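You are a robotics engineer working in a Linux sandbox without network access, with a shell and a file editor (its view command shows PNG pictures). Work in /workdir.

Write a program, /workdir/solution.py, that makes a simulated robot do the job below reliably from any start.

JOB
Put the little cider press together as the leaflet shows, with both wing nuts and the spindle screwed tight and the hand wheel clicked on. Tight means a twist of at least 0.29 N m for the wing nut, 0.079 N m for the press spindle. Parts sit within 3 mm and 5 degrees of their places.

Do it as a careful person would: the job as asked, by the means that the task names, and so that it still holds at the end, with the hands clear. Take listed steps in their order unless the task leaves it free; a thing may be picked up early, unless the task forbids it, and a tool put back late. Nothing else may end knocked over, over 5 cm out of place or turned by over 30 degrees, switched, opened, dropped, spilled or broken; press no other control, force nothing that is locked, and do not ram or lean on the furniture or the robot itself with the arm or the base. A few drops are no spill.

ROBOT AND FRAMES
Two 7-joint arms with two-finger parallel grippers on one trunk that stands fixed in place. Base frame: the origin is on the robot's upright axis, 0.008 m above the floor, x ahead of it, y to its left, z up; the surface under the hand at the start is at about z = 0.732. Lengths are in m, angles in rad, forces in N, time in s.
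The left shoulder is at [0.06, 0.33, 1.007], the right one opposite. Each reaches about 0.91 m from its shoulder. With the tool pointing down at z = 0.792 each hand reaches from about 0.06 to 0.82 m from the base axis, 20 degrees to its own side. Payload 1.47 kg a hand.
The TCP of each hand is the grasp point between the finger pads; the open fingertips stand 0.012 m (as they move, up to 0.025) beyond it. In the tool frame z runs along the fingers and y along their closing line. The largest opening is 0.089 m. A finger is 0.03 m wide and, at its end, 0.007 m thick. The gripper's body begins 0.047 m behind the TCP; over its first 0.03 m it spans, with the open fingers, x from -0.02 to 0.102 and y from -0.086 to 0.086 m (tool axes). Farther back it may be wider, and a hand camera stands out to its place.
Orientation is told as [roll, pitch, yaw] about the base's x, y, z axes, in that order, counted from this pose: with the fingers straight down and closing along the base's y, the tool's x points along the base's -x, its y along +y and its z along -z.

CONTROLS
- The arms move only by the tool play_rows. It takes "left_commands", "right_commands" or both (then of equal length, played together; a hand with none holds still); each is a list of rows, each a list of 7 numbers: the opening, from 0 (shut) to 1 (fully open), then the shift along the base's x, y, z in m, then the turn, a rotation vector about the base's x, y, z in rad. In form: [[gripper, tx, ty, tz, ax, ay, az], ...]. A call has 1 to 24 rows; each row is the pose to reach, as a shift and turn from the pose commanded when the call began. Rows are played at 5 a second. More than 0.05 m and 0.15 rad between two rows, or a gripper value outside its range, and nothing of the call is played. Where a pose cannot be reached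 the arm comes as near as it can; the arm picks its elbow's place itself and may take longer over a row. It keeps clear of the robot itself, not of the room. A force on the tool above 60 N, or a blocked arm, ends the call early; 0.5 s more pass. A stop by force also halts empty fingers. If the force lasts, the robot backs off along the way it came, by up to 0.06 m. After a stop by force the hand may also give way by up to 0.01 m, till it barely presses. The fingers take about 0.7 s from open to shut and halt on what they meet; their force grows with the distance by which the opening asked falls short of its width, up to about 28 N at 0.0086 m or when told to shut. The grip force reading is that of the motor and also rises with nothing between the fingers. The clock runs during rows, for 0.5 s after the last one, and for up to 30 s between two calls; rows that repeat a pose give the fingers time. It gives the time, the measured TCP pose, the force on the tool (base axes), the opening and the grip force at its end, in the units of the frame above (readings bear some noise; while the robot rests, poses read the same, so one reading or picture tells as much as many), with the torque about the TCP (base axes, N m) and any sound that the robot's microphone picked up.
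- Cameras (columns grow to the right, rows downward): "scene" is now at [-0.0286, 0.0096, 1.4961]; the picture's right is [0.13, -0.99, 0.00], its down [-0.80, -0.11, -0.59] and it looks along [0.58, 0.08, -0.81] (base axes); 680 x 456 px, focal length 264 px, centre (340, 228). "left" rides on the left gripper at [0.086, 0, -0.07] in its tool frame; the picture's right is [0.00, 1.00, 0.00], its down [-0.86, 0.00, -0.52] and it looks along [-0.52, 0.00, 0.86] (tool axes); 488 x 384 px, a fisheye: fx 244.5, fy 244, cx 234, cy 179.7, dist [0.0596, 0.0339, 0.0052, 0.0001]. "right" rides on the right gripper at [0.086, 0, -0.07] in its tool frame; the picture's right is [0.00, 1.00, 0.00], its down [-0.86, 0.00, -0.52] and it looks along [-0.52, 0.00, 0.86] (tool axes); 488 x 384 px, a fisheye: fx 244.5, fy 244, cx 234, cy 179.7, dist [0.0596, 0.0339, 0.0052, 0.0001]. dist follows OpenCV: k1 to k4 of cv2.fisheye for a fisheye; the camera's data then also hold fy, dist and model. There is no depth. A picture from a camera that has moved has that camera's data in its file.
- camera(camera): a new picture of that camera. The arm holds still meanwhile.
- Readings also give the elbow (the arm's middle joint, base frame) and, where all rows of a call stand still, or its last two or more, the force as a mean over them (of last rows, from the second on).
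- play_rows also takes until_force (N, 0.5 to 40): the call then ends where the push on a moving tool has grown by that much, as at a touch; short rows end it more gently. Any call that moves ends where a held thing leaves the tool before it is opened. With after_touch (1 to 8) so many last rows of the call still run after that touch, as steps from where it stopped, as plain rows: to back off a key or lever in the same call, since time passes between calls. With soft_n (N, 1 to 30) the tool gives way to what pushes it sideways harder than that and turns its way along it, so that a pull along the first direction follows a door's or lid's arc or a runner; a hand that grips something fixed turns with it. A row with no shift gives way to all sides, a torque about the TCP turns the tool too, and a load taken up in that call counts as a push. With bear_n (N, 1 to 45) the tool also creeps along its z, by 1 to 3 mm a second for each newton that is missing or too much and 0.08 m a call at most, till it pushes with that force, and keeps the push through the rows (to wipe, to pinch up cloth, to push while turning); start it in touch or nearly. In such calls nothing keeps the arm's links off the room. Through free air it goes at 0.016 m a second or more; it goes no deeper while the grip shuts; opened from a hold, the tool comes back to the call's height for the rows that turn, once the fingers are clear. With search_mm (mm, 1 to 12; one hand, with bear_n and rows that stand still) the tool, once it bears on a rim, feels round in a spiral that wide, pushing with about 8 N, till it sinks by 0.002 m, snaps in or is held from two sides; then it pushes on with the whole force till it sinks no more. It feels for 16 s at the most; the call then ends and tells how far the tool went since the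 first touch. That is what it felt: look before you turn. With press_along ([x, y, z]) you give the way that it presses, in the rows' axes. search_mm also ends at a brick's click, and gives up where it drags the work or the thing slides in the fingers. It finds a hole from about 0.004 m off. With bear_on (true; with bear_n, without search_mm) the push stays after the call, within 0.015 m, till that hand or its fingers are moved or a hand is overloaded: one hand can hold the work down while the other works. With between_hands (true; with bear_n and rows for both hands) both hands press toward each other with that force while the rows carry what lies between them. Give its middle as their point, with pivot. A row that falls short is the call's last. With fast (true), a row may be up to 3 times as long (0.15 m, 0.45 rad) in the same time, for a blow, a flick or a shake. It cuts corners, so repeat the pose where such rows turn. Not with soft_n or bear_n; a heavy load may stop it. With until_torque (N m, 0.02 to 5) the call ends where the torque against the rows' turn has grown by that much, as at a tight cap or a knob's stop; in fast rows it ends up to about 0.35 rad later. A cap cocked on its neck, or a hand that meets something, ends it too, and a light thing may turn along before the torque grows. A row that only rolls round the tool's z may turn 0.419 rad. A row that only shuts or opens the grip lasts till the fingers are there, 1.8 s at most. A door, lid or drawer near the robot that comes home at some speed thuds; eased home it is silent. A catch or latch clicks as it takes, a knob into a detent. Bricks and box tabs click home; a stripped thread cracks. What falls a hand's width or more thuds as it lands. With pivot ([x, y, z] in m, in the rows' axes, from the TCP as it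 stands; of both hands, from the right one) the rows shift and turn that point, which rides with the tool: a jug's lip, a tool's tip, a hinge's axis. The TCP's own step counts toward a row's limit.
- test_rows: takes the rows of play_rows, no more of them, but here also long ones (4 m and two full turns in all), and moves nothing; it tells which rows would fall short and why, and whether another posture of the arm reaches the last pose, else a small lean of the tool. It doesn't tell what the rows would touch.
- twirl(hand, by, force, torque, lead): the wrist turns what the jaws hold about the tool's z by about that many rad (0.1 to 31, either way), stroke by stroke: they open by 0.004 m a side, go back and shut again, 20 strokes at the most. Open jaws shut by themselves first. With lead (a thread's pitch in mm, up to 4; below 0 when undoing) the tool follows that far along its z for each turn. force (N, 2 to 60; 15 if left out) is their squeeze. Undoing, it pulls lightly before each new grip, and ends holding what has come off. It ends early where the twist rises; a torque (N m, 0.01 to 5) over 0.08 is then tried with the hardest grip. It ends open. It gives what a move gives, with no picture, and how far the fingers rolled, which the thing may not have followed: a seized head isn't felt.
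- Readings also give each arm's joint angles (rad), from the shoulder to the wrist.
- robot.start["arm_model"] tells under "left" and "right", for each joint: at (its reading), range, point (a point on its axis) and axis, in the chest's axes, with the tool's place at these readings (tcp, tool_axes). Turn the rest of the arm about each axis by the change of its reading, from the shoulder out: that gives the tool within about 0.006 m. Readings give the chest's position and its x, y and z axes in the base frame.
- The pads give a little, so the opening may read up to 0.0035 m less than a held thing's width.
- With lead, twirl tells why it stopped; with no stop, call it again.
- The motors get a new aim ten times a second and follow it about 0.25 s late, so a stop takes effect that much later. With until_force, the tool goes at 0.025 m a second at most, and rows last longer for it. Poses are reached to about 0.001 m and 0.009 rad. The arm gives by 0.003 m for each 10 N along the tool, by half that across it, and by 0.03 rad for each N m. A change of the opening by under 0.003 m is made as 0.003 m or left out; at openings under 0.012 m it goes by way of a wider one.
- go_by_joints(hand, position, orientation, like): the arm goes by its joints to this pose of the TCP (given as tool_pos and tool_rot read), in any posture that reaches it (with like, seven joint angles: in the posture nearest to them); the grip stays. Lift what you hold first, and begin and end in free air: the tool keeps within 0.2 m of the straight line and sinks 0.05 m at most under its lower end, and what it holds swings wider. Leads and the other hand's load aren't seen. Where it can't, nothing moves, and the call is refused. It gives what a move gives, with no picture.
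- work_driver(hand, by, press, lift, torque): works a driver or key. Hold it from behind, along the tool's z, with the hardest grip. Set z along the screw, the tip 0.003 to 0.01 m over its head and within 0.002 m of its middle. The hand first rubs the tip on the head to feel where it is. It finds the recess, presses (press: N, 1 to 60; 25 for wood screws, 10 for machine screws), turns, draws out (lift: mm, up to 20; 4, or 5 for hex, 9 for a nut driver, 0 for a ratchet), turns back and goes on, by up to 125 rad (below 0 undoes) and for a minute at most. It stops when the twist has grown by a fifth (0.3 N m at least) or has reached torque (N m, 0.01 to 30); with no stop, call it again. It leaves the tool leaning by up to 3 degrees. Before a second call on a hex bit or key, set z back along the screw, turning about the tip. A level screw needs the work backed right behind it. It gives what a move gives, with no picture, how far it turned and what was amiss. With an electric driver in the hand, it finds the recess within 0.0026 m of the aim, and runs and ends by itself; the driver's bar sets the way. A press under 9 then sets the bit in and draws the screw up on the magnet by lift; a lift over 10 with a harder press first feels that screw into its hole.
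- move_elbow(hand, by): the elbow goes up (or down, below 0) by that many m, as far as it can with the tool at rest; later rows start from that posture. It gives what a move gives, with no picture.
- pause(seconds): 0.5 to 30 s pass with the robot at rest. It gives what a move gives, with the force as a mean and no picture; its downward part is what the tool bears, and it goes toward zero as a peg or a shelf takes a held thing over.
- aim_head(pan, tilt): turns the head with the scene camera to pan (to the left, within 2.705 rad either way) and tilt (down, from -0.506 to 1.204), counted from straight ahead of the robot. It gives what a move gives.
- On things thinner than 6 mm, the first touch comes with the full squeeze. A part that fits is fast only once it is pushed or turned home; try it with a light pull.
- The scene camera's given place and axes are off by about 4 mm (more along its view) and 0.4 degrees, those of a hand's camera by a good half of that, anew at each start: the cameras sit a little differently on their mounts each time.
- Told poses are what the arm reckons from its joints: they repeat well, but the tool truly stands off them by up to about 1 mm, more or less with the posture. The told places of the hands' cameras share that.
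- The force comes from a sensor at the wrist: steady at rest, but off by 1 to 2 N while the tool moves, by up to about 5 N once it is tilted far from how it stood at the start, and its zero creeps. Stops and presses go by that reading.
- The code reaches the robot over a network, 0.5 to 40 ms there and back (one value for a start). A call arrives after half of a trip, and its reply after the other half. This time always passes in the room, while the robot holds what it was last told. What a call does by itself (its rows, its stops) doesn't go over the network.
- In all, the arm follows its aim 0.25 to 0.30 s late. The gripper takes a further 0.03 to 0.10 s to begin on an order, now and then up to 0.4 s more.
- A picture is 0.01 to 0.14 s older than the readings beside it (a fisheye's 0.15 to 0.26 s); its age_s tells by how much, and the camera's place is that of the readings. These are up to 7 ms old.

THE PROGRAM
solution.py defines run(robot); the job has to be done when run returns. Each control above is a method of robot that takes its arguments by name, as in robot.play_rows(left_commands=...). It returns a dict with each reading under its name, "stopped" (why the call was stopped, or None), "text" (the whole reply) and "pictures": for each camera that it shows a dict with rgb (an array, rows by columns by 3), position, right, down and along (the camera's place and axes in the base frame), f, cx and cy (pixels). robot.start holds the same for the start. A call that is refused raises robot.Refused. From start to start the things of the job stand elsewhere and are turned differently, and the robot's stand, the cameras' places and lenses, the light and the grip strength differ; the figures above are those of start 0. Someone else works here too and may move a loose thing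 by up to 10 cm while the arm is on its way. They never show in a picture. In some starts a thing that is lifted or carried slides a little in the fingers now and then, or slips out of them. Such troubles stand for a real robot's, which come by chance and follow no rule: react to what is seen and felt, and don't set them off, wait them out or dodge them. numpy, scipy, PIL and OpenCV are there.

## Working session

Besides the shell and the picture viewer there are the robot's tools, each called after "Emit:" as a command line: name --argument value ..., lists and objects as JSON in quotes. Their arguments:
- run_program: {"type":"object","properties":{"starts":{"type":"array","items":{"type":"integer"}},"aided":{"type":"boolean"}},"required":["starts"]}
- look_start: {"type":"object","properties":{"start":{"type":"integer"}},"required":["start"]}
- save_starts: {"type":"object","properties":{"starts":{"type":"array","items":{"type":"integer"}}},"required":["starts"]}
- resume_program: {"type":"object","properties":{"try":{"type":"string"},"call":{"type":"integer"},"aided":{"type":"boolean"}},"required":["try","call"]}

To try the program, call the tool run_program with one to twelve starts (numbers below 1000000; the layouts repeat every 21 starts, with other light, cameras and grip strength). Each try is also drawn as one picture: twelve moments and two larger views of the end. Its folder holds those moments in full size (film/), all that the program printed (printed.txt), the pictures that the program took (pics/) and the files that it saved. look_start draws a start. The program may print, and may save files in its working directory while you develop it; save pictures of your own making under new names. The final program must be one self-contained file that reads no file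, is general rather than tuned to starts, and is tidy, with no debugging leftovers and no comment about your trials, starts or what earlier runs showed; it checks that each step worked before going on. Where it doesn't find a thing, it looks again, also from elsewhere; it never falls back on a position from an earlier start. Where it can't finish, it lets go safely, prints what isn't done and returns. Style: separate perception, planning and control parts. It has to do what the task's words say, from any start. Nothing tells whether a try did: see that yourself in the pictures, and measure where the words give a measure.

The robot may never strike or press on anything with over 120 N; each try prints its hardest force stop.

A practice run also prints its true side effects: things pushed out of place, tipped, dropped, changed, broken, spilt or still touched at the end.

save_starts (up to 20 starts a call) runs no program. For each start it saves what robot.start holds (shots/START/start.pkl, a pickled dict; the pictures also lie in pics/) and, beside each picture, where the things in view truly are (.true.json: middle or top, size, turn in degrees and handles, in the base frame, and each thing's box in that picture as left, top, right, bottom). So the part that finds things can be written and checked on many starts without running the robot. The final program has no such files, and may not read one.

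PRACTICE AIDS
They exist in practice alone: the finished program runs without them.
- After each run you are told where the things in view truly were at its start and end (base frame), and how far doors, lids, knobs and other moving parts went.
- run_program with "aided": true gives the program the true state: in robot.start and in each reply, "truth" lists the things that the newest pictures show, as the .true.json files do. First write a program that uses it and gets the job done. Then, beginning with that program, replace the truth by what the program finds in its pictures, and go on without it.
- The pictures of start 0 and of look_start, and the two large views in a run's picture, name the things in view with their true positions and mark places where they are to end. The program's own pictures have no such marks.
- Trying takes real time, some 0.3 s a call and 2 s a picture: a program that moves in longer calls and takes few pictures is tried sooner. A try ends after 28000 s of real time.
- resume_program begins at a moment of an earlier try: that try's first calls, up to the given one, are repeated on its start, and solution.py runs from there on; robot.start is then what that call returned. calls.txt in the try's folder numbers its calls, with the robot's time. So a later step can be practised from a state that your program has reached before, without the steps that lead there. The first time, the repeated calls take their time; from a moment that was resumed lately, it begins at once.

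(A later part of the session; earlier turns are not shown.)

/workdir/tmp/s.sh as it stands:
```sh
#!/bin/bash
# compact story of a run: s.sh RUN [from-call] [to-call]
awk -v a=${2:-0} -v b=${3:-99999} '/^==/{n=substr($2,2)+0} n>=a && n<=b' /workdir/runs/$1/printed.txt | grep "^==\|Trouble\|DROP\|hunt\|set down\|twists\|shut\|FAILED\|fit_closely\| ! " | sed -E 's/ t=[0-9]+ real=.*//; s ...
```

```bash
cd /workdir && cat src/66_grasps.py
```

```text
class Grasp:
    """A way to take a part: the tool's pose, the width between the pads, and the openings before and after.

    The pads may close further than that width by its slack. A scraping grasp holds the part with the
    very ends of the fingers, which have to touch the table for it.
    """

    def __init__(self, tool, width, opening, cost=0.0, release=None, slack=4 * MM, scraping=False):
        self.tool, self.width, self.opening, self.cost = tool, width, opening, cost
        self.release, self.slack, self.scraping = release or opening, slack, scraping


def pinch(point, yaw, lean, width, drop, offset=0.0):
    """The tool pose at which the pads close on the point, their lowest corner drop below it."""
    sin, cos = abs(math.sin(lean)), math.cos(lean)
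    inset = min(0.015, 1.5 * drop / (cos + 1.5 * sin))
    depth = (drop - inset * sin) / cos
    return tool_pose(point, yaw, lean) @ shift(np.sign(lean) * (0.015 - inset) + offset, 0, depth - fingertip(width))


AROUND = np.arange(24) * PI / 12


def round_grasps(frame, height, width, drops, leans):
    return [Grasp(frame @ pinch((0, 0, height), yaw, lean, width, drop), width, width + 0.018,
                  abs(lean) + 100 * (drops[0] - drop))
            for yaw in AROUND for lean in leans for drop in drops]


def stave_grasps(frame):
    return [Grasp(frame @ pinch((0, 0, 0.092), yaw, lean, STAVE_THICKNESS, 0.014, offset), STAVE_THICKNESS, 0.024,
                  0.8 * abs(lean) + 30 * abs(offset), release=0.016)
            for yaw in (PI / 2, -PI / 2) for lean in (-0.2, -0.1, 0, 0.1, 0.2, 0.3, 0.4)
            for offset in np.array([-12, -8, -4, -2, 0, 2, 4, 8, 12]) * MM]


def hoop_grasps(frame, radius, width):
    return [Grasp(frame @ around @ pinch((radius, 0, 0.016), yaw, 0, width, 0.008), width, 0.034, release=0.026)
            for around in turns(12) for yaw in (PI / 2, -PI / 2)]


def beam_grasps(frame):
    return [Grasp(frame @ pinch((x, 0, 0.012), yaw, lean, BEAM_WIDTH, drop), BEAM_WIDTH, opening,
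                  2 * abs(lean) + 100 * (0.0105 - drop) + 20 * (0.048 - opening) + 100 * abs(x))
            for x in (0, -0.037, 0.037) for yaw in (0, PI) for lean in (0, 0.15, 0.3)
            for drop in (0.0105, 0.007) for opening in (0.048, 0.038)]


LEANS = (-0.45, -0.3, -0.15, 0, 0.15, 0.3, 0.45, 0.6, 0.75, 0.9)


def lying_grasps(point, direction, width, drops, openings):
    """Grasps of a lying part, the fingers closing level and square to the direction."""
    return [Grasp(pinch(point, heading(direction) + side, lean, width, drop, offset), width, opening,
                  0.5 * abs(lean) + 100 * (drops[0] - drop) + 50 * abs(offset) + 40 * (openings[0] - opening))
            for side in (0, PI) for lean in LEANS
            for drop in drops for opening in openings for offset in ((0, -8 * MM, 8 * MM) if lean == 0 else (0,))]


def nut_grasps(frame, shallow):
    """A nut is held by both wing tips; if one of them is down, that takes a shallow grasp."""
    dip, width = abs(frame[2, 0]) * NUT_SPAN / 2, NUT_SPAN * norm(frame[:2, 0])
    tips, across = carry(frame, (0, 0, 0.017)) - dip * Z, np.cross(frame[:3, 0], Z)
    if dip < 3 * MM:
        drops = [0.012, 0.008] if frame[2, 2] > 0.9 else [0.0078, 0.005] if shallow else [0.0078]
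        return lying_grasps(tips, across, width, drops, [0.06, 0.054])
    return [Grasp(pinch(tips, heading(across) + side, 0, width, 0), width, 0.052, slack=2.5 * MM, scraping=True)
            for side in (0, PI) if shallow]


def rough_grasps(thing, risk):
    """Grasps from all sides that close on whatever lies between the pads, up to a risk that it gets away.

    That risk grows where the pads don't meet the part opposite each other, or only with their rims.
    """
    skin, middle, options = carry(thing.frame, thing.shape.skin), thing.middle, []
    first = heading(np.cross(thing.frame[:3, 2], Z) if thing.tilt > 0.3 else thing.frame[:3, 0])
    full, tip = min(middle[2] - skin[:, 2].min(), 0.016), fingertip(0.03)
    offsets = [offset for offset in (0, -0.008, 0.008, -0.025, 0.025) if abs(offset) < 0.4 * np.ptp(skin, axis=0).max()]
    for yaw, lean, drop, offset in itertools.product(first + AROUND, LEANS, (full - MM, full / 2, full / 5), offsets):
        tool = pinch(middle - offset * bearing(yaw), yaw, lean, 0.03, drop)
        local = carry(inverse(tool), skin)
        between = local[(np.abs(local[:, 0]) < 0.014) & (local[:, 2] < tip - 2 * MM)]
        inner = between[(np.abs(between[:, 0]) < 0.009) & (between[:, 2] < tip - 4.5 * MM)]
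        if len(inner) < 8:
            continue
        low, high = between[:, 1].min(), between[:, 1].max()
        one, other = between[between[:, 1] < low + MM], between[between[:, 1] > high - MM]
        width = 2 * MM * round((high - low) / (2 * MM))
        skew = np.linalg.norm(one[:, None, ::2] - other[:, ::2], axis=2).min() / max(width, MM)
        doubt = max(skew, 300 * (high - low - np.ptp(inner[:, 1])))
        if width < 0.06 and doubt < risk:
            tool = tool @ shift(0, (low + high) / 2, tip - fingertip(width))
            cost = 3 * doubt + 0.3 * abs(lean) + 100 * (full - drop) + 20 * abs(offset)
            options += [Grasp(tool, width, width + play, cost + 40 * (0.014 - play), slack=width - 3 * MM)
                        for play in (0.014, 0.008)]
    return options


def grasps(thing, shallow=False):
    """The ways to take a part so that it sits exactly in the fingers; shallow ones are good for a short way only."""
    frame = thing.frame
    if thing.name == "plate":
        return round_grasps(frame, 0.014, 0.016, [0.007], [0, 0.25])
    if thing.name == "ram":
        return round_grasps(frame, 0.105, 0.025, [0.018], [0, 0.2, 0.4])
    if thing.name == "wheel":
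        return round_grasps(frame, 0.011, 2 * WHEEL_RADIUS, [0.0095, 0.006], [0, 0.25, 0.5, 0.7])
    if thing.name == "hoop":
        return hoop_grasps(frame, 0.074, HOOP_SKIRT) if thing.inverted else hoop_grasps(frame, 0.0685, 0.016)
    if thing.name == "spindle" and thing.tilt < 0.3:
        return round_grasps(frame, 0.012, 0.0288, [0.0105], [1.15, 1.3, 1.45])
    if thing.name == "spindle":
        return lying_grasps(carry(frame, (0, 0, 0.008)), frame[:3, 2], 0.0288, [0.0125, 0.009, 0.004], [0.046, 0.038])
    if thing.name == "nut":
        return nut_grasps(frame, shallow)
    return beam_grasps(frame) if thing.name == "beam" else stave_grasps(frame)


HOVER, APPROACH, STANDOFF = 0.04, 0.012, 0.12
IMPOSSIBLE = -math.inf


def ranked(scores):
    """The numbers of the options that are possible, the best first."""
    return [number for number in np.argsort(-scores) if scores[number] > IMPOSSIBLE]


def load_points(opening, shape=None, hold=None):
    """Points all over the hand and what it holds, in the tool frame."""
    points = hand_points(round(opening, 3))
    return points if shape is None else np.vstack([points, carry(hold, np.vstack([shape.points, *shape.hulls]))])


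def grasp_room(relief, tools, openings):
    """The gap that the hand leaves at each tool pose, with the opening that belongs to it."""
    room = np.zeros(len(tools))
    for opening in set(openings):
        chosen = np.array(openings) == opening
        room[chosen] = relief.room(np.array(tools)[chosen], load_points(opening), -0.4 * MM)
    return room


def rate(room, ease):
    """How good a tool pose is that leaves the given gap and lets the arm work with the given ease."""
    score = 1.5 * np.sqrt(np.clip(room / 0.0075, 0, 1)) + 2 * np.minimum(ease, 0.45)
    return np.where((room >= 0) & (ease > 0), score, IMPOSSIBLE)


class Transfer:
    """A plan to take a part with a grasp and to bring it to a place."""

    def __init__(self, grasp, place):
        self.grasp, self.place = grasp, place


def rate_grasps(layout, kinematics, thing, options):
    tools = [grasp.tool for grasp in options]
    room = np.minimum(grasp_room(layout.relief(), tools, [grasp.opening for grasp in options]),
                      grasp_room(layout.relief([thing]), tools, [grasp.width for grasp in options]))
    ease = np.minimum(kinematics.ease(tools), kinematics.ease([raised(tool, HOVER + 0.02) for tool in tools]))
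    return rate(room, ease) - [grasp.cost for grasp in options]


def rate_places(relief, kinematics, tools, openings, depth):
    """Rates tool poses at which a part is let go; the camera should look down on the work."""
    tools, openings = np.array(tools), np.array(openings)
    ease, room = kinematics.ease(tools), np.full(len(tools), -1.0)
    lifted = [raised(tool, depth + 0.03) for tool in tools[ease > 0]]
    ease[ease > 0] = np.minimum(ease[ease > 0], kinematics.ease(lifted))
    room[ease > 0] = grasp_room(relief, tools[ease > 0], list(openings[ease > 0]))
    return rate(room, ease) + 1.5 * np.minimum(tools[:, 2, 0] - tools[:, 2, 2], 1.0)


def plan_transfer(layout, kinematics, thing, options, places, depth):
    """The best way for an arm to take the part and bring it to one of the places, lowering it by depth, or None."""
    scores = rate_grasps(layout, kinematics, thing, options)
    pairs = list(itertools.product(ranked(scores)[:70], places))
    if not pairs:
        return None
    relief, to_part = layout.relief([thing]), inverse(thing.frame)
    tools = [place @ to_part @ options[i].tool for i, place in pairs]
    totals = rate_places(relief, kinematics, tools, [options[i].release for i, _ in pairs], depth)
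    totals += [scores[i] - 0.1 * norm(difference(thing.frame, place)[3:]) for i, place in pairs]
    for best in ranked(totals)[:12]:
        number, place = pairs[best]
        start, goal = raised(options[number].tool, HOVER), raised(tools[best], depth + APPROACH)
        points = load_points(options[number].width, thing.shape, inverse(options[number].tool) @ thing.frame)
        try:
            plan_route(kinematics, relief, start, kinematics.roll_at(start), goal, points)
        except Trouble:
            continue
        return Transfer(options[number], place)
    return None


def meeting_places(shoulder):
    """Poses high between the arms at which a part's underside faces away from the shoulder's side."""
    return [shift(0.48, 0, 1.14) @ turn(X, -np.sign(shoulder[1]) * PI / 2) @ around for around in turns(12)]


def plan_handover(kinematics, thing, other_hand):
    """The best grasp of a part in the air that keeps clear of the points of the hand that holds it."""
    options, tree = grasps(thing), KDTree(other_hand)
    tools = np.array([grasp.tool for grasp in options])
    ease = np.minimum(kinematics.ease(tools), kinematics.ease(tools @ shift(z=-STANDOFF)))
    room = [tree.query(carry(grasp.tool, load_points(grasp.width)), distance_upper_bound=0.02)[0].min()
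            for grasp in options]
    scores = rate(np.array(room) - 5 * MM, ease) - [grasp.cost for grasp in options]
    if not ranked(scores):
        raise Trouble(f"the {thing.name} cannot be handed over")
    return options[int(np.argmax(scores))]


def plan_turning(kinematics, home, thread):
    """The best upright tool pose for screwing a part down to its home, and its score."""
    centre = home[:3, 3] + Z * (thread.height + fingertip(0.024))
    tools = [tool_pose(centre, heading((home @ around)[:3, 0])) for around in turns(thread.count)]
    angles, ease = kinematics.postures(tools)
    unwound = np.abs(kinematics.roll_sense * angles[:, 6] + 1.9)
    scores = np.where(ease > 0, np.minimum(ease, 0.5) - 0.1 * unwound, IMPOSSIBLE)
    return tools[int(np.argmax(scores))], scores.max()


def plan_righting(layout, kinematics, stave):
    """A loose grasp around a stave's top, and around the hoop if that is on, which stands the stave up; or None."""
    hooped = any(part.name == "hoop" for part in layout.mounted)
    middle, width, opening = (0.0027, 0.0175, 0.038) if hooped else (0, 0.012, 0.034)
    options = list(itertools.product((PI / 2, -PI / 2), np.arange(-0.4, 0.55, 0.05), (0, -3 * MM, 3 * MM)))
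    tools = [layout.pan @ stave.seat.frame @ pinch((middle, 0, 0.094), yaw, lean, width, 0.01, offset)
             for yaw, lean, offset in options]
    scores = rate_places(layout.relief(), kinematics, tools, [opening] * len(tools), 0.01)
    best = int(np.argmax(scores - [2 * abs(lean) + 100 * abs(offset) for _, lean, offset in options]))
    return Grasp(tools[best], width, opening) if scores[best] > IMPOSSIBLE else None


def footprint(shape, frame):
    """The convex outline of a shape from above."""
    return cv2.convexHull(carry(frame, np.vstack(shape.hulls))[:, :2].astype(np.float32))


def gap(outline, other):
    """The distance between two convex outlines; zero if they overlap."""
    if cv2.intersectConvexConvex(outline, other)[0] > 0:
        return 0.0
    return min(abs(cv2.pointPolygonTest(a, tuple(map(float, corner)), True))
               for a, b in ((outline, other), (other, outline)) for corner in b[:, 0])


def neighbours(layout, thing):
    """The loose parts close to the thing, the closest first."""
    outline = footprint(thing.shape, thing.frame)
    gaps = {other: gap(outline, footprint(other.shape, other.frame))
            for other in layout.things if other.name in PARTS and other is not thing and not other.lost}
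    return [other for other in sorted(gaps, key=gaps.get) if gaps[other] < 0.06]


def ways_to_move(thing):
    """Sets of grasps, each with the pose over the table in which to let the thing go; the best come first."""
    axis, tipping = thing.frame[:3, 2], thing.kind.tipping
    level = bearing(heading(axis))

    def resting(direction):
        frame = aligned(pose(axes=thing.frame[:3, :3]), direction)
        return raised(frame, -lowest(frame, thing.shape.skin))

    rests = [thing.kind.rest]
    if tipping:
        rests = [resting(Z + math.tan(share * tipping) * level) for share in (0, 0.4, 0.7, 1)]
    makeshifts = [resting(level if abs(axis[2]) < 0.7 else axis * Z), resting(axis)]
    exact = grasps(thing, shallow=True)
    yield from itertools.product([exact], rests)
    yield from itertools.product([rough_grasps(thing, 0.35)], rests)
    yield from itertools.product([exact, rough_grasps(thing, 2.0)], makeshifts)


def spare_places(layout, thing, rest, keep_clear, shoulder):
    """Free places near an arm where the part can rest in that way, clear of the given outlines as well.

    A lying part's top must not point at the shoulder, for the wrist could not turn so as to take it up again.
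    """
    sign = np.sign(shoulder[1])
    outlines = [footprint(*item) for item in layout.placed([thing])] + list(keep_clear)
    spots = [shift(x, sign * y, layout.table) for x in np.arange(0.33, 0.7, 0.03) for y in np.arange(0.12, 0.56, 0.03)]
    spots.sort(key=lambda spot: norm(spot[:2, 3] - (0.47, sign * 0.33)))
    places = []
    for border, spot, around in itertools.product((0.05, 0.03, 0.012), spots, turns(8)):
        place = spot @ around @ rest
        outline = footprint(thing.shape, place)
        (near, right), (_, left) = outline[:, 0].min(0), outline[:, 0].max(0)
        if (near > 0.28 and right > -0.48 and left < 0.64 and place[:2, 2] @ unit(shoulder[:2] - spot[:2, 3]) < 0.8
                and all(gap(outline, other) > border for other in outlines)):
            places.append(place)
        if len(places) >= 24:
            break
    return places


def viewpoints(layout, kinematics, now, target, distance, count, variety=0.5):
    """Tool poses from which the hand's camera sees the target well, each from another side."""
    sight = carry(turn(Y, -0.42), Z * distance) + (0.086, 0, -0.07)
    options = np.array([tool_pose(target, yaw, lean) @ pose(-sight - Z * extra)
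                        for yaw in AROUND for lean in (0.0, 0.2, 0.4, 0.6, 0.8) for extra in (0, 0.04, 0.08, 0.14)])
    eyes = options[:, :3, :3] @ (0.086, 0, -0.07) + options[:, :3, 3] - target
    points = np.vstack([load_points(opening) for opening in (0, FULL_OPENING / 2, FULL_OPENING)])
    room = layout.relief().room(options, points, 0.025)
    scores = rate(room - 0.015, kinematics.ease(options)) + 2 * unit(eyes)[:, 2]
    scores += 0.3 * options[:, :3, 1] @ now[:3, 1] - 3 * np.linalg.norm(eyes, axis=1) / distance
    chosen = []
    while len(chosen) < count and scores.max() > IMPOSSIBLE:
        best = int(np.argmax(scores))
        chosen.append(options[best])
        scores -= 1.5 * np.exp(-np.sum((unit(eyes) - unit(eyes[best])) ** 2, 1) / 0.45 ** 2)
        scores -= variety * np.exp(-np.sum((options[:, :3, 1] - options[best, :3, 1]) ** 2, 1))
    return chosen


def search_points(layout, last):
    """Where to look for a part that was last at a point: on whatever stands there, and then farther and farther off."""
    low = layout.table + 0.03
    top = layout.relief().heights(last + [0.02 * bearing(angle) for angle in AROUND]).max()
    grid = [np.array([x, y, low]) for x in (0.34, 0.56, 0.78) for y in (-0.44, -0.2, 0.04, 0.28, 0.52)]
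    below = [np.array([*last[:2], height]) for height in ([top, low] if low + 0.07 < top < last[2] + 0.02 else [low])]
    return below + sorted(grid, key=lambda point: norm(point - last))


def plan_pan_place(layout, shoulders):
    """Where to draw the pan so that both arms reach all of it; also its track and the parts that lie in it."""
    now, shape = layout.pan, layout.press()
    outlines = [(thing, footprint(thing.shape, thing.frame)) for thing in layout.things]
    here, best = footprint(shape, now), None
    spots = [now[:2, 3], *itertools.product(np.arange(0.44, 0.6, 0.015), np.arange(-0.075, 0.1, 0.015))]
    for spot in spots:
        place = pose((*spot, now[2, 3]), now[:3, :3])
        way = norm(place[:3, 3] - now[:3, 3])
        there, soon = footprint(shape, place), footprint(shape, moved(now, (place - now)[:3, 3] * 0.2))
        track, leaving = cv2.convexHull(np.vstack([here, there])), cv2.convexHull(np.vstack([soon, there]))
        posts = carry(place, [(-POST_OFFSET, 0, 0), (POST_OFFSET, 0, 0)])[:, :2]
        blockers = [thing for thing, outline in outlines
                    if way > 0 and gap(leaving, outline) < min(0.012, gap(here, outline) + MM)
                    or thing.name in PARTS and np.linalg.norm(posts - thing.position[:2], axis=1).min() < 0.1]
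        stretch = max(norm(place[:2, 3] - shoulder[:2]) for shoulder in shoulders)
        cost = (12 * max(0.0, stretch - 0.56) + way + 0.25 * (way > 0)
                + sum(0.6 if thing.name in PARTS else 20 for thing in blockers))
        if best is None or cost < best[0]:
            best = cost, place, track, blockers
    return best[1:]


def plan_drag(layout, kinematics, place):
    """The first and last tool pose for drawing the pan by its ring with shut fingers, and a score."""
    start, end = layout.pan[:3, 3], place[:3, 3]
    ahead = unit(end - start)
    angles = list(itertools.product(AROUND, (0.0, 0.2)))
    firsts = [pinch(start + 0.02 * ahead + Z * RING_TOP, yaw, lean, 0, 0.013) for yaw, lean in angles]
    lasts = [moved(first, end - start + 0.022 * ahead) for first in firsts]
    points, lifted = load_points(0), [raised(tool, 0.12) for tool in firsts]
    room = np.minimum(layout.relief().room(firsts, points), layout.relief(press=False).room(lasts, points))
    ease = np.min([kinematics.ease(tools) for tools in (firsts, lasts, lifted)], axis=0)
    scores = rate(room, ease) + [abs(bearing(yaw) @ ahead) - 2 * lean for yaw, lean in angles]
    for best in ranked(scores)[:12]:
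        if kinematics.follows(straight(firsts[best], lasts[best]), kinematics.roll_at(firsts[best])):
            return scores[best], firsts[best], lasts[best]
    return IMPOSSIBLE, None, None
```

```bash
cd /workdir && cat src/72_hand.py; cat tmp/s2.sh; cat tmp/x.py; cat tmp/x_drop.py
```

```text
class Hand(Arm):
    """An arm that knows the table, and what it holds."""

    def __init__(self, robot, side, readings, layout):
        super().__init__(robot, side, readings)
        self.layout = layout
        self.load = None
        self.grasp = None
        self.taken_from = None
        self.first_hold = None
        self.held_width = 0.0
        sign = 1 if side == "left" else -1
        self.parking = tool_pose((0.33, sign * 0.56, 1.06), PI + sign * 0.7)
        self.junction = tool_pose((0.42, sign * 0.3, 1.1), PI)

    def points(self):
        if self.load is None:
            return load_points(self.asked)
        return load_points(self.grasp.width, self.load.shape, self.load.frame)

    def play(self, poses, **options):
        reply = super().play(poses, **options)
        if self.load is not None and (self.opening < self.held_width / 2 or "left the tool" in str(reply["stopped"])):
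            thing, self.load = self.load, None
            thing.frame, thing.lost, thing.fallen = self.pose @ thing.frame, True, True
            self.layout.things.append(thing)
            raise Trouble(f"the {thing.name} has slipped out of the fingers")
        return reply

    def is_near(self, goal):
        twist = difference(self.pose, goal)
        return norm(twist[:3]) < 5 * MM and norm(twist[3:]) < 0.04

    def height_over(self, goal):
        return self.pose[2, 3] - goal[2, 3]

    def route(self, goal):
        """A free way to the goal, if need be by way of the junction."""
        plan = functools.partial(plan_route, self.kinematics, self.layout.relief(), points=self.points())
        try:
            return plan(self.pose, self.roll, goal)
        except Shortfall:
            roll = self.kinematics.roll_at(self.junction)
            return plan(self.pose, self.roll, self.junction) + plan(self.junction, roll, goal)

    def follow(self, path, **options):
        """Runs through poses that should be free."""
        reply = self.play(path, **options)
        if reply["stopped"] or norm(self.force) > 15:
            raise Surprise(f"the {self.side} hand met something on its way")

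    def travel(self, goal, opening=None):
        """Goes to the goal clear of everything, feeling its way once it is down among the loose things."""
        if opening is not None:
            self.asked = min(self.asked, opening)
        points, lofty = self.points(), self.layout.table + CRUISE - 0.02
        if abs(self.joints[2]) > 0.45:
            path = self.route(goal)
            for index in np.nonzero(self.layout.relief().room(path, points, 0.035) > 17 * MM)[0]:
                if lowest(path[index], points) > lofty:
                    self.follow(path[:index + 1] + [path[index]])
                    with contextlib.suppress(Trouble):
                        self.raise_elbow()
                    break
        for _ in range(3):
            path = self.route(goal)
            brisk = list(path)
            while len(brisk) > 1 and above(brisk[-2], goal) and lowest(brisk[-1], points) < lofty:
                brisk.pop()
            self.follow(brisk + brisk[-1:])
            if len(brisk) < len(path) and self.is_near(brisk[-1]):
                self.follow(straight(self.pose, goal, 0.02), until_force=7)
            if self.is_near(goal):
                break
        else:
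            self.kinematics.dead_ends.append(goal)
            raise Shortfall(f"the {self.side} arm falls short")
        if opening is not None and opening > self.asked:
            self.grip(opening)

    def rise(self, height, step=0.02, way=Z):
        goal = moved(self.pose, height * way)
        self.play(straight(self.pose, goal, step) + [goal])

    def lower(self, goal, force, beyond=0.0, step=2.5 * MM):
        """Feels its way down to the goal, or so far beyond it, and returns how far above the goal it stopped."""
        self.move(raised(goal, -beyond), step, until_force=force)
        return self.height_over(goal)

    def park(self):
        if not self.is_near(self.parking):
            self.travel(self.parking)

    def look_at(self, target, distance, count, variety=0.5):
        """Pictures of the target from several sides."""
        views = []
        for goal in viewpoints(self.layout, self.kinematics, self.pose, target, distance, count + 2, variety):
            if len(views) < count:
                with contextlib.suppress(Shortfall):
                    self.travel(goal, None if self.load else FULL_OPENING)
                    views.append(self.look())
        if not views:
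            raise Shortfall(f"the {self.side} camera finds no place to look from")
        return views

    def can_reach(self, goal):
        try:
            return bool(self.route(goal))
        except Shortfall:
            return False

    def pick(self, thing, grasp):
        """Takes the thing, after a last look from right above."""
        self.travel(raised(grasp.tool, HOVER), grasp.opening)
        thing.doubtful = True
        shape = thing.shape.amid(thing.frame, self.layout.around(thing))
        view = self.look()
        fit = fit_resting([view], thing.kind, thing.frame, 1.5 * MM, (6, 4, 3, 2, 1.5), shape)
        if fit.support < 0.25:
            thing.lost = True
            raise Trouble(f"the {thing.name} is not where it was")
        goal = level_change(thing.frame, fit.frame) @ grasp.tool
        thing.frame = fit.frame
        self.settle_at(raised(goal, HOVER - 0.012), tolerance=0.8 * MM)
        if self.lower(goal, 5) > 2 * MM:
            raise Surprise(f"the fingers met something on their way to the {thing.name}")
        if grasp.scraping:
            swing = fingertip(grasp.width) - fingertip(grasp.opening)
            goal = raised(goal, self.lower(goal, 2, 8 * MM, MM) + swing - 0.6 * MM)
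        self.settle_at(goal, tolerance=0.9 * MM)
        if not -grasp.slack < self.grip(grasp.width - 4 * MM if grasp.scraping else 0) - grasp.width < 4 * MM:
            if thing.name == "hoop":
                thing.inverted = abs(self.opening - HOOP_SKIRT) < 2 * MM
            thing.lost = not thing.inverted
            self.grip(grasp.opening)
            raise Trouble(f"the fingers did not get hold of the {thing.name}")
        thing.colour = colour_of(view, thing.shape, thing.frame)
        self.layout.things.remove(thing)
        self.taken_from = thing.frame
        self.note_hold(thing, grasp, shift(y=-(inverse(self.pose) @ goal)[1, 3]) @ inverse(self.pose) @ thing.frame)
        self.rise(HOVER - 0.01)

    def note_hold(self, thing, grasp, hold):
        """Notes the thing as the load; its frame is then its pose in the tool's axes."""
        self.load, self.grasp, self.held_width = thing, grasp, self.opening
        self.first_hold = thing.frame = hold

    def take_over(self, giver):
        """Takes the other hand's load from below, and from then on counts that side as its top."""
        thing = giver.load
        over = Thing(thing.kind, giver.pose @ thing.frame @ thing.kind.flip)
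        grasp = plan_handover(self.kinematics, over, carry(giver.pose, load_points(giver.grasp.width)))
        self.travel(grasp.tool @ shift(z=-STANDOFF), grasp.opening)
        if self.move(grasp.tool, 0.01, until_force=5)["stopped"] or abs(self.grip(0) - grasp.width) > 4 * MM:
            self.draw_back(grasp.opening)
            raise Trouble(f"the {self.side} hand did not get hold of the {thing.name}")
        giver.load, self.taken_from, thing.inverted = None, giver.taken_from, False
        self.note_hold(thing, grasp, inverse(self.pose) @ over.frame)
        giver.draw_back(giver.grasp.opening)

    def draw_back(self, opening):
        self.grip(opening)
        self.move(self.pose @ shift(z=-STANDOFF), 0.02)

    def release(self):
        """Lets go of the load, slides up and away along the pads and returns it at the pose where it was left."""
        thing, self.load = self.load, None
        thing.frame = self.pose @ thing.frame
        self.layout.things.append(thing)
        self.grip(self.grasp.release)
        across = self.pose[:3, 1]
        self.rise(HOVER, way=unit(Z - across[2] * across))
        return thing

    def check_hold(self):
        """Looks how the load now sits in the fingers, and returns the picture."""
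        view = self.look()
        fit = fit_held(view, self.load.shape, self.first_hold)
        swung = fit_swung(view, self.load.shape, self.first_hold) if fit.support < 0.35 else fit
        if swung.support > max(0.46, fit.support + 0.2):
            self.load.frame = self.first_hold = swung.frame
        elif fit.support > 0.25:
            self.load.frame = fit.frame
        return view

    def set_down(self, place):
        """Lowers the load until it touches; a scraping grasp bears no touch, and lets go just before."""
        self.travel(raised(place @ inverse(self.load.frame), 0.02))
        self.check_hold()
        goal = place @ inverse(self.load.frame)
        if self.grasp.scraping:
            self.lower(raised(goal, 2.5 * MM), 3)
        elif self.lower(goal, 4, 8 * MM) > 3 * MM:
            self.lower(goal, 6, 8 * MM)
        thing = self.release()
        thing.frame = raised(thing.frame, place[2, 3] - thing.position[2])
        thing.tip_upright()
        thing.lost = abs(self.held_width - self.grasp.width) > 4 * MM

    def insert(self, seat, place):
        """Guides the load into its seat; place is the pose on the pan at which it is to be let go."""
        layout, enough = self.layout, min(seat.depth / 2, 7.5 * MM)
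        self.travel(raised(layout.pan @ place @ inverse(self.load.frame), seat.depth + APPROACH))
        for attempt in range(4):
            view = self.check_hold()
            layout.follow_pan([view], (self.load.shape, view.tool @ self.load.frame))
            goal = layout.pan @ place @ inverse(self.load.frame)
            if norm(difference(self.pose, goal)[3:]) > 0.2:
                raise Trouble(f"the {self.load.name} has turned in the fingers")
            self.settle_at(raised(goal, seat.depth + 4 * MM), self.load.position)
            unloaded = self.force
            entered = self.feel_in(goal, max(enough, seat.depth - seat.fall - 8.5 * MM), seat.beyond)
            if self.height_over(goal) > enough + seat.fall and (entered or attempt > 1):
                self.rest(8, bear_n=10, search_mm=4, press_along=[0, 0, -1])
            if -4.5 * MM < self.height_over(goal) <= enough + seat.fall:
                if self.height_over(goal) > enough:
                    self.settle_at(raised(goal, self.height_over(goal) + 1.5 * MM))
                return self.centre(place) if seat.roomy else self.ease_off(unloaded)
            self.rise(seat.depth + APPROACH - self.height_over(goal), 0.01)
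        self.load.inverted = seat is WHEEL_SEAT
        raise Trouble(f"the {self.load.name} does not go in")

    def feel_in(self, goal, rim, beyond):
        """Lowers the tool toward the goal and tells whether it got below the rim, a height over the goal.

        Where the load catches, it is lifted a little and tried again close beside that spot.
        """
        unloaded = self.force
        self.lower(goal, 5, beyond, 1.5 * MM)
        pushed = heading(self.force - unloaded)
        for sixth in (0, 1, -1, 2, -2, 3):
            if self.height_over(goal) > rim:
                aim = moved(goal, 1.3 * MM * bearing(pushed + sixth * PI / 3))
                self.settle_at(raised(aim, self.height_over(goal) + 3 * MM), self.load.position)
                self.lower(aim, 5, beyond, 1.5 * MM)
        return self.height_over(goal) <= rim

    def centre(self, place):
        """Looks how far the load, down in its seat, is off its place on the pan, and shifts it there."""
        layout, load = self.layout, self.load
        for _ in range(3):
            view = self.look()
            layout.follow_pan([view], (load.shape, view.tool @ load.frame))
            home = layout.pan @ place
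            shape = load.shape.amid(home, layout.around(load, home[:3, 3]))
            fit = fit_resting([view], load.kind, home, 2 * MM, shape=shape)
            goal = moved(self.pose, (home - fit.frame)[:3, 3] * (1, 1, 0))
            if fit.support < 0.3 or norm(goal - self.pose) < 0.7 * MM:
                break
            self.settle_at(raised(goal, 2 * MM), load.position)
            self.settle_at(goal, load.position)

    def drag_pan(self, first, last, place):
        """Draws the pan to the place with shut fingers inside its ring, from the first tool pose to the last."""
        self.travel(first, 0)
        stopped = self.move(last, 2.5 * MM, bear_n=3)["stopped"]
        self.layout.pan = moved(place, (self.pose - last)[:3, 3] * (1, 1, 0))
        self.move(moved(self.pose, (0 if stopped else 0.02) * unit(first[:3, 3] - last[:3, 3]) + 0.004 * Z), 0.01)
        if stopped:
            raise Surprise("the pan did not slide all the way")

    def enclose(self, grasp):
        """Closes the fingers to the grasp's width for a moment."""
        self.travel(raised(grasp.tool, HOVER - 0.012), grasp.opening)
        if self.lower(grasp.tool, 3) < 2 * MM:
            self.settle_at(grasp.tool)
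            for opening in (grasp.width + 0.012, grasp.width + 0.005, grasp.width, grasp.width + 0.008):
                self.grip(opening)
        self.rise(HOVER)

    def screw_tight(self, part, tool):
        """Screws the part, which stands under the tool pose, home by half turns until it is tight."""
        thread = THREADS[part.name]
        if self.lower(tool, 4) > 2 * MM:
            raise Trouble(f"the fingers do not get down around the {part.name}")
        self.settle_at(tool)
        for _ in range(24):
            if self.roll_left < 1.5:
                self.wind_back(tool[:3, 3])
            zero = self.torque[2]
            self.grip(thread.gap)
            reply = self.twist(min(PI, self.roll_left - 1.0), MM, until_torque=thread.onset)
            tight = bool(reply["stopped"]) and self.tighten(thread, zero)
            self.grip(thread.opening)
            if tight:
                return self.rise(HOVER)
            self.wind_back(tool[:3, 3])
        raise Trouble(f"the {part.name} does not get tight")

    def tighten(self, thread, zero):
        """Grips firmly, turns on in small steps and tells whether the part then takes the thread's full twist.

        If the twist stalls, the press may be turning on the table, and the hand bears down to stop that.
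        """
        if thread.lag:
            self.twist(-thread.lag, hold=1)
            self.grip(0)
        twists, spare = [], thread.spare
        while len(twists) < 40 and self.roll_left > 0.03:
            stalled = sum(twists[:len(twists) + spare - thread.spare]) > 7 * thread.twist
            self.twist(0.024, hold=2, **({"bear_n": 8} if stalled else {}))
            twists.append(self.torque[2] - zero)
            steady = sum(twists[-4:]) / 4
            if steady >= thread.twist or spare < thread.spare:
                spare -= 1
            if spare < 0 or twists[-1] > thread.twist + 0.3:
                return True
            if len(twists) >= 10 and steady < thread.onset / 2:
                break
        return False

    def wind_back(self, centre):
        """Turns the open hand back by half a turn, if the wrist has the room for it, and centres it anew."""
        change = np.array([0, 0, centre[2] - self.pose[2, 3], 0, 0, PI * (self.roll_left + PI < 2 * ROLL_LIMIT)])
        self.play([nudged(self.pose, change * min(row / 11, 1)) for row in range(1, 13)], fast=True)
        self.settle_at(tool_pose(centre, tilt_and_yaw(self.pose)[1]), tolerance=MM)

    def has_clicked(self):
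        return "snap" in self.sounds or "click" in self.sounds

    def press_on(self, top, forces):
        """Presses down on a point with shut fingers, harder and harder until a click is heard.

        The arm bends sideways as it pushes, so each push is shifted to take off the side load of the last.
        """
        tools = [tool_pose(top + Z * fingertip(0), yaw) for yaw in AROUND]
        lifted = [raised(tool, 0.01) for tool in tools]
        scores = rate_places(self.layout.relief(), self.kinematics, lifted, [0] * len(tools), 0)
        tool = tools[int(np.argmax(scores - [norm(difference(self.pose, tool)[3:]) for tool in tools]))]
        self.travel(raised(tool, 0.02), 0)
        self.lower(tool, 3, 0.01)
        self.sounds, unloaded, relief = "", self.force, np.zeros(3)
        for force in forces:
            if not self.has_clicked():
                self.play([moved(self.pose, relief * np.clip((row - 2) / 4, 0, 1)) for row in range(12)], bear_n=force)
                relief += 0.22 * MM * (self.force - unloaded) * (1, 1, 0)
        self.rise(HOVER)


#!/bin/bash
bash /workdir/tmp/s.sh $1 $2 $3 | sed -E 's/; hunt (v[0-9]+[lr]) (0\.[0-9]+) (\[[^]]*\] t[0-9]+)[^;]*/; h\2/g; s/! stopped in row ([0-9]+) \([a-z]+ hand\): the held thing left the tool; /LEFT r\1/g; s/Trouble: the //g; s/ out of the fingers//g; s/mounting the //; s/ (l|r) ! heard:/ /g; s/set down at/down/g; s/close (v[0-9]+[lr]) sup/\1/g; s/ tilt /\//g'
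SKIP=()
DROPS=dict(stave=.06, plate=.4, hoop=.4, ram=.4, beam=.5, nut=.3, spindle=.45, wheel=.6)
STOP='zzz'
import random as _random
_rng = _random.Random()
_travel = Hand.travel
_plan = {"drop": None}
def _drop_travel(self, goal, opening=None):
    if self.load is not None and _plan["drop"] is not None:
        share, _plan["drop"] = _plan["drop"], None
        path = self.route(goal); way = np.array([norm((p - goal)[:2, 3]) for p in path]); k = max(1, int(np.argmax(way <= (1 - share) * way[0])))
        if k > 6: self.follow(path[:k - 5] + [path[k - 6]]); path = path[k - 5:]; k = 5
        ref = self.pose; wide = min(1, (self.held_width + 0.01) / FULL_OPENING)
        rows = [[0 if i < k - 1 else wide, *map(float, difference(ref, p))] for i, p in enumerate(path[:k + 1])]
        r = self.call("play_rows", **{f"{self.side}_commands": rows}); self.asked = wide * FULL_OPENING
        thing, self.load = self.load, None
        thing.frame, thing.lost, thing.fallen = self.pose @ thing.frame, True, True
        self.layout.things.append(thing); print("   DROP %.2f at" % share, thing.position * 1000)
        raise Trouble(f"the {thing.name} has slipped out of the fingers")
    return _travel(self, goal, opening)
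Hand.travel = _drop_travel
def run(robot):
    _rng.seed(int(abs(robot.start["right_tool_pos"][0]) * 1e4 + robot.start["pictures"]["scene"]["rgb"].sum()))
    job = Job(robot); steps = list(job.steps())
    for label, step in steps:
        if label.startswith("mounting") and _rng.random() < DROPS.get(label.split()[-1], 0): _plan["drop"] = _rng.uniform(0.05, 1)
        if STOP in label: break
        if not job.persist(step, 5): print("FAILED", label); break
    job.persist(job.withdraw); _final(robot)
```

```bash
cd /workdir && for s in 152 153 154; do echo "=== $s"; bash tmp/s2.sh 048_start$s | cut -c1-900; done
```

```text
=== 152

== #0 looking the table over
== #19 drawing the pan near
== #61 plate; v0063l 0.78 [360 418.4 735.5]; #77 shut 15.9/0
== #98 stave; #103 shut 10.0/12
== #117 stave; #123 shut 10.0/6
== #137 stave; #142 shut 10.0/12
== #158 stave; #163 shut 10.0/6
== #179 stave; #184 shut 10.0/12
== #200 stave; #205 shut 10.0/0
== #228 stave; #233 shut 10.0/12
== #250 stave; #255 shut 10.0/0
== #270 stave; #276 shut 10.0/0
== #291 stave; #296 shut 10.0/1
== #312 stave; #318 shut 10.0/0
== #332 stave; #338 shut 10.0/6
== #355 hoop; v0359l 0.87 [392.2 195.3 734.7]; #372 shut 14.4/0; #375  thud; DROP 0.54 at [488.5 107.4 974.8];hoop has slipped.
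== #376 hoop; h0.73; h0.85; v0387l 0.80 [352.6 69.6 734.5]; #399 shut 14.4/1
== #435 ram; v0440r 0.82 [716.2 -174.8 734.2]; #450 shut 25.9/0
== #475 beam; v0477r 0.77 [478 -215 734.6]; #492 shut 30.0/0; #495  thud; DROP 0.17 at [498.5 -151.4 978.7];beam has slipped.
== #496 beam; h0.84; h0.85; v0506r 0.78 [515.5 -218.3 734.9]; #521 shut 30.0/1
== #544 trying the beam; v0548r 0.54 [714.4 -417.8 748.4]; #561 shut 28.9/9;spindle does not sit in its place.
== #578 trying the beam; v0583l 0.54 [560.1 42.5 929 ];spindle cannot be taken.
== #611 trying the beam; v0613l 0.70 [560.3 42.2 916.1]; #627 shut 30.0/0; #636 shut 30.0/90; #641  thud; #648 down [480 -360 733.9]; v0651r 0.79 [479.9 -359.6 734.9]; #660 shut 30.0/0;beam does not go in.; #772 down [480 -360 733.9]
== #772 trying the beam; h0.31; h0.49; v0787l 0.55 [466.3 89 778.2]; #811 shut 34.4/34; #822 down [510 -270 747.8]; v0831r 0.79 [480.1 -360 734.8]; #842 shut 30.0/0; #848 shut 30.0/82; #859 down [480 330 733.9]; v0864l 0.86 [480.4 329.9 735 ]; #874 shut 30.0/0; v0895r 0.47 [510.8 -269.3 748 ]; #918 shut 28.5/9;spindle does not sit in its place.
== #934 trying the beam; v0937l 0.61 [561 41.4 930.7]; #949 shut 28.9/69; #957 down [480 -360 764.9]; v0962l 0.75 [560.1 40.1 915.2]; #972 shut 30.0/0; #979 shut 30.0/82; #990 down [420 -300 733.9]; v0996r 0.83 [419.9 -300 734.6]; #1010 shut 30.0/0; v1044r 0.52 [478.5 -361.1 767.1]; #1055 shut 28.9/68
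== #1071 nut; v1075r 0.69 [630.9 -272.2 742.4]; #1089 shut 45.9/26
== #1102 screwing the nut tight; twists S.. S26 3 33 22 40 31 39 48 50 57 47 63 64 59/0.4
== #1177 nut; v1181r 0.69 [643.2 -336.8 742.4]; #1193 shut 45.5/0
== #1213 screwing the nut tight; twists S.. 3 25 13 22 35 42 31 46 47 41 58 58 46 57/0.3
== #1295 spindle
== #1295 screwing the spindle tight; twists S.. 12 12 11 12 15 15 14 17 17 17 15 18 55/0.3
== #1368 wheel; v1373r 0.61 [906.8 -283.7 733.7]; #1386 shut 55.5/42; #1389  thud; DROP 0.62 at [683.8 -73.4 994.4];wheel has slipped.
== #1389 wheel; h0.83; h0.81; v1404r 0.58 [693.5 -116.3 733.4]; #1425 shut 55.5/2
== #1445 clicking the wheel on; #1451  snap
=== 153

== #0 looking the table over
== #19 drawing the pan near
== #65 plate; v0067l 0.76 [623.2 574.4 734.9]; #78 shut 15.6/0; #81  thud; DROP 0.53 at [544.9 255 964.2];plate has slipped.
== #82 plate; h0.74; h0.75; v0092l 0.79 [599.4 327.6 747.5]; #104 shut 15.6/1; #105 l LEFT r3;plate has slipped.
== #106 plate; h0.79; h0.80; v0116l 0.79 [604.2 327.2 746.6]; #127 shut 15.6/2
== #148 stave; #154 shut 9.9/11
== #170 stave; #175 shut 9.9/0
== #192 stave; #197 shut 9.9/11
== #212 stave; #218 shut 9.9/6
== #236 stave; #241 shut 9.9/6
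== #259 stave; #270 shut 9.9/6
== #288 stave; #293 shut 9.9/11
== #309 stave; #314 shut 9.9/12
== #330 stave; #335 shut 9.9/6
== #351 stave; #357 shut 9.9/12
== #373 stave; #378 shut 9.9/6
== #395 stave; #402 shut 9.9/17
== #419 hoop; v0423l 0.92 [487.5 344.5 735.1]; #433 shut 13.5/0
== #474 ram; v0478r 0.73 [595.2 -128.2 735.6]; #488 shut 25.5/0
== #562 beam; v0565r 0.70 [453.2 -213.6 736.3]; #577 shut 29.9/0; DROP 0.66 at [480.6 -29.6 979.3];beam has slipped.
== #581 beam; h0.50; h0.76; v0591r 0.69 [274 -102.6 735.9]; #605 shut 29.9/0;beam does not go in.; #719 down [420 -360 734.3]
== #719 beam; v0723r 0.68 [419.7 -358.3 735 ];beam is not where it was.
== #732 beam; h0.78; h0.80; v0743r 0.69 [405 -260.3 736.2]; #755 shut 29.9/8
== #796 trying the beam; v0800r 0.32 [728.6 -92.4 748.8]; #814 shut 28.9/8;spindle does not sit in its place.
== #832 trying the beam; v0837l 0.64 [488.7 24.4 932.5]; #847 shut 28.9/64; #857 down [480 330 748.6]; v0863l 0.70 [488.4 24.1 915.7]; #872 shut 29.9/0; #882 shut 29.9/82; #894 down [420 -360 734.3]; v0897r 0.70 [422.2 -360.3 736 ]; #908 shut 29.9/0; v0928l 0.42 [482.5 328.7 749.5]; #942 shut 28.3/8
== #958 nut; v0963r 0.68 [593.5 -391.5 744.1]; #974 shut 46.0/0
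== #988 screwing the nut tight; twists S.. 1 18 23 25 28 31 35 38 38 43 47 47 50 57 59 62/0.4
== #1068 nut; v1072r 0.71 [728.2 -265.9 744 ]; #1085 shut 12.0/8; #1093 down [450 -360 743.1]; v1097r 0.63 [450.4 -359.7 744.2]; #1110 shut 44.7/0; #1119 down [450 -330 737.6]; v1123r 0.53 [449 -329.4 736 ]; #1137 shut 45.5/8
== #1152 screwing the nut tight; twists S.. 2 24 28 29 34 36 37 41 42 43 46 47 50 52 55/0.6
== #1234 spindle
== #1234 screwing the spindle tight; twists S.. 10 10 11 11 11 13 14 13 12 13 39 47 46/0.0
== #1305 wheel; v1309r 0.58 [689.5 -439.9 734.8]; #1320 shut 55.6/2; #1323  thud; DROP 0.64 at [554.1 -130.9 995.3];wheel has slipped.
== #1323 wheel; h0.54; h0.72; v1334r 0.50 [531.3 -177 735.4]; #1349 shut 55.1/2;wheel does not go in.; #1466 down [450 -360 734.3]
== #1466 wheel; v1470r 0.45 [450.8 -360.2 736.3]; #1483 shut 54.9/4; #1491 shut 54.9/90; #1509 down [480 360 734.3]; v1513l 0.65 [480.5 360.5 735.2]; #1524 shut 54.1/1
== #1651 clicking the wheel on; #1658  snap
=== 154

== #0 looking the table over
== #21 drawing the pan near
== #65 plate; v0067l 0.77 [522.8 623.9 742.9]; #80 shut 16.1/0
== #104 stave; #109 shut 10.0/12
== #129 stave; #134 shut 10.0/6
== #151 stave; #156 shut 10.0/11
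== #177 stave; #182 shut 10.0/6
== #198 stave; #205 shut 10.0/1
== #225 stave; #234 shut 10.0/0
== #249 stave; #256 shut 10.0/12
== #273 stave; #281 shut 10.0/0
== #299 stave; #304 shut 10.0/0
== #323 stave; #328 shut 10.0/0
== #347 stave; #353 shut 10.0/6
== #370 stave; #377 shut 10.0/6
== #398 hoop; v0400l 0.86 [497.9 400.9 742.3]; #411 shut 14.9/0; #414  thud; DROP 0.33 at [481.3 275.4 982 ];hoop has slipped.
== #415 hoop; h0.87; h0.87; v0424l 0.81 [521.2 314 742.5]; #437 shut 14.9/1
== #451 ram; v0457r 0.77 [634.8 -60.3 741.6]; #467 shut 26.0/0
== #505 beam; v0508r 0.82 [433 -208.2 743.2]; #519 shut 30.0/0; DROP 0.59 at [449.1 -11.2 987.1];beam has slipped.
== #523 beam; h0.78; h0.73; v0533r 0.59 [432 -79.3 756.2]; #545 shut 18.0/43; #553 down [390 -330 754]; v0556r 0.85 [396.8 -329.2 742.6]; #568 shut 30.0/0;beam does not go in.; #680 down [450 -330 741.6]
== #680 beam; v0683r 0.83 [449.7 -330.5 742.5]; #694 shut 30.0/0;beam does not go in.; #812 down [450 -330 741.6]
== #812 beam; v0815r 0.85 [450.4 -330.2 742.9]; #826 shut 30.0/0
== #937 trying the beam; v0941r 0.50 [637 -254.6 765.8]; #952 shut 28.3/0
== #967 nut; v0973r 0.73 [794 -208.2 749.9]; #984 shut 43.7/26; #994 down [450 -300 750.6]; v0998r 0.71 [448 -299.4 750.4]; #1010 shut 44.9/0; #1018 down [450 -300 744.9]; v1022r 0.62 [450.3 -302 741.8]; #1036 shut 45.6/17
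== #1048 screwing the nut tight; twists S.. 0 25 21 21 27 42 37 30 40 55 59 47 49 71/0.1
== #1131 nut; v1135r 0.68 [774.8 -84.8 749.9]; #1149 shut 46.0/52; #1157 down [480 -300 741.6]; v1161r 0.63 [481 -300.7 741.4]; #1174 shut 45.6/9
== #1189 screwing the nut tight; twists S.. 0 20 29 21 19 41 41 47 51 54 50 56 63 52/0.0
== #1273 spindle
== #1273 screwing the spindle tight; twists S.. 10 11 11 10 53/0.2
== #1338 wheel; v1343r 0.53 [536.2 -375.9 741 ]; #1356 shut 55.6/1; #1359  thud; DROP 0.85 at [469.2 19.7 1002.8];wheel has slipped.
== #1359 wheel; h0.81; h0.81; v1374r 0.58 [527.1 -104.3 740.7]; #1390 shut 55.6/1
== #1404 clicking the wheel on; #1409  snap
```

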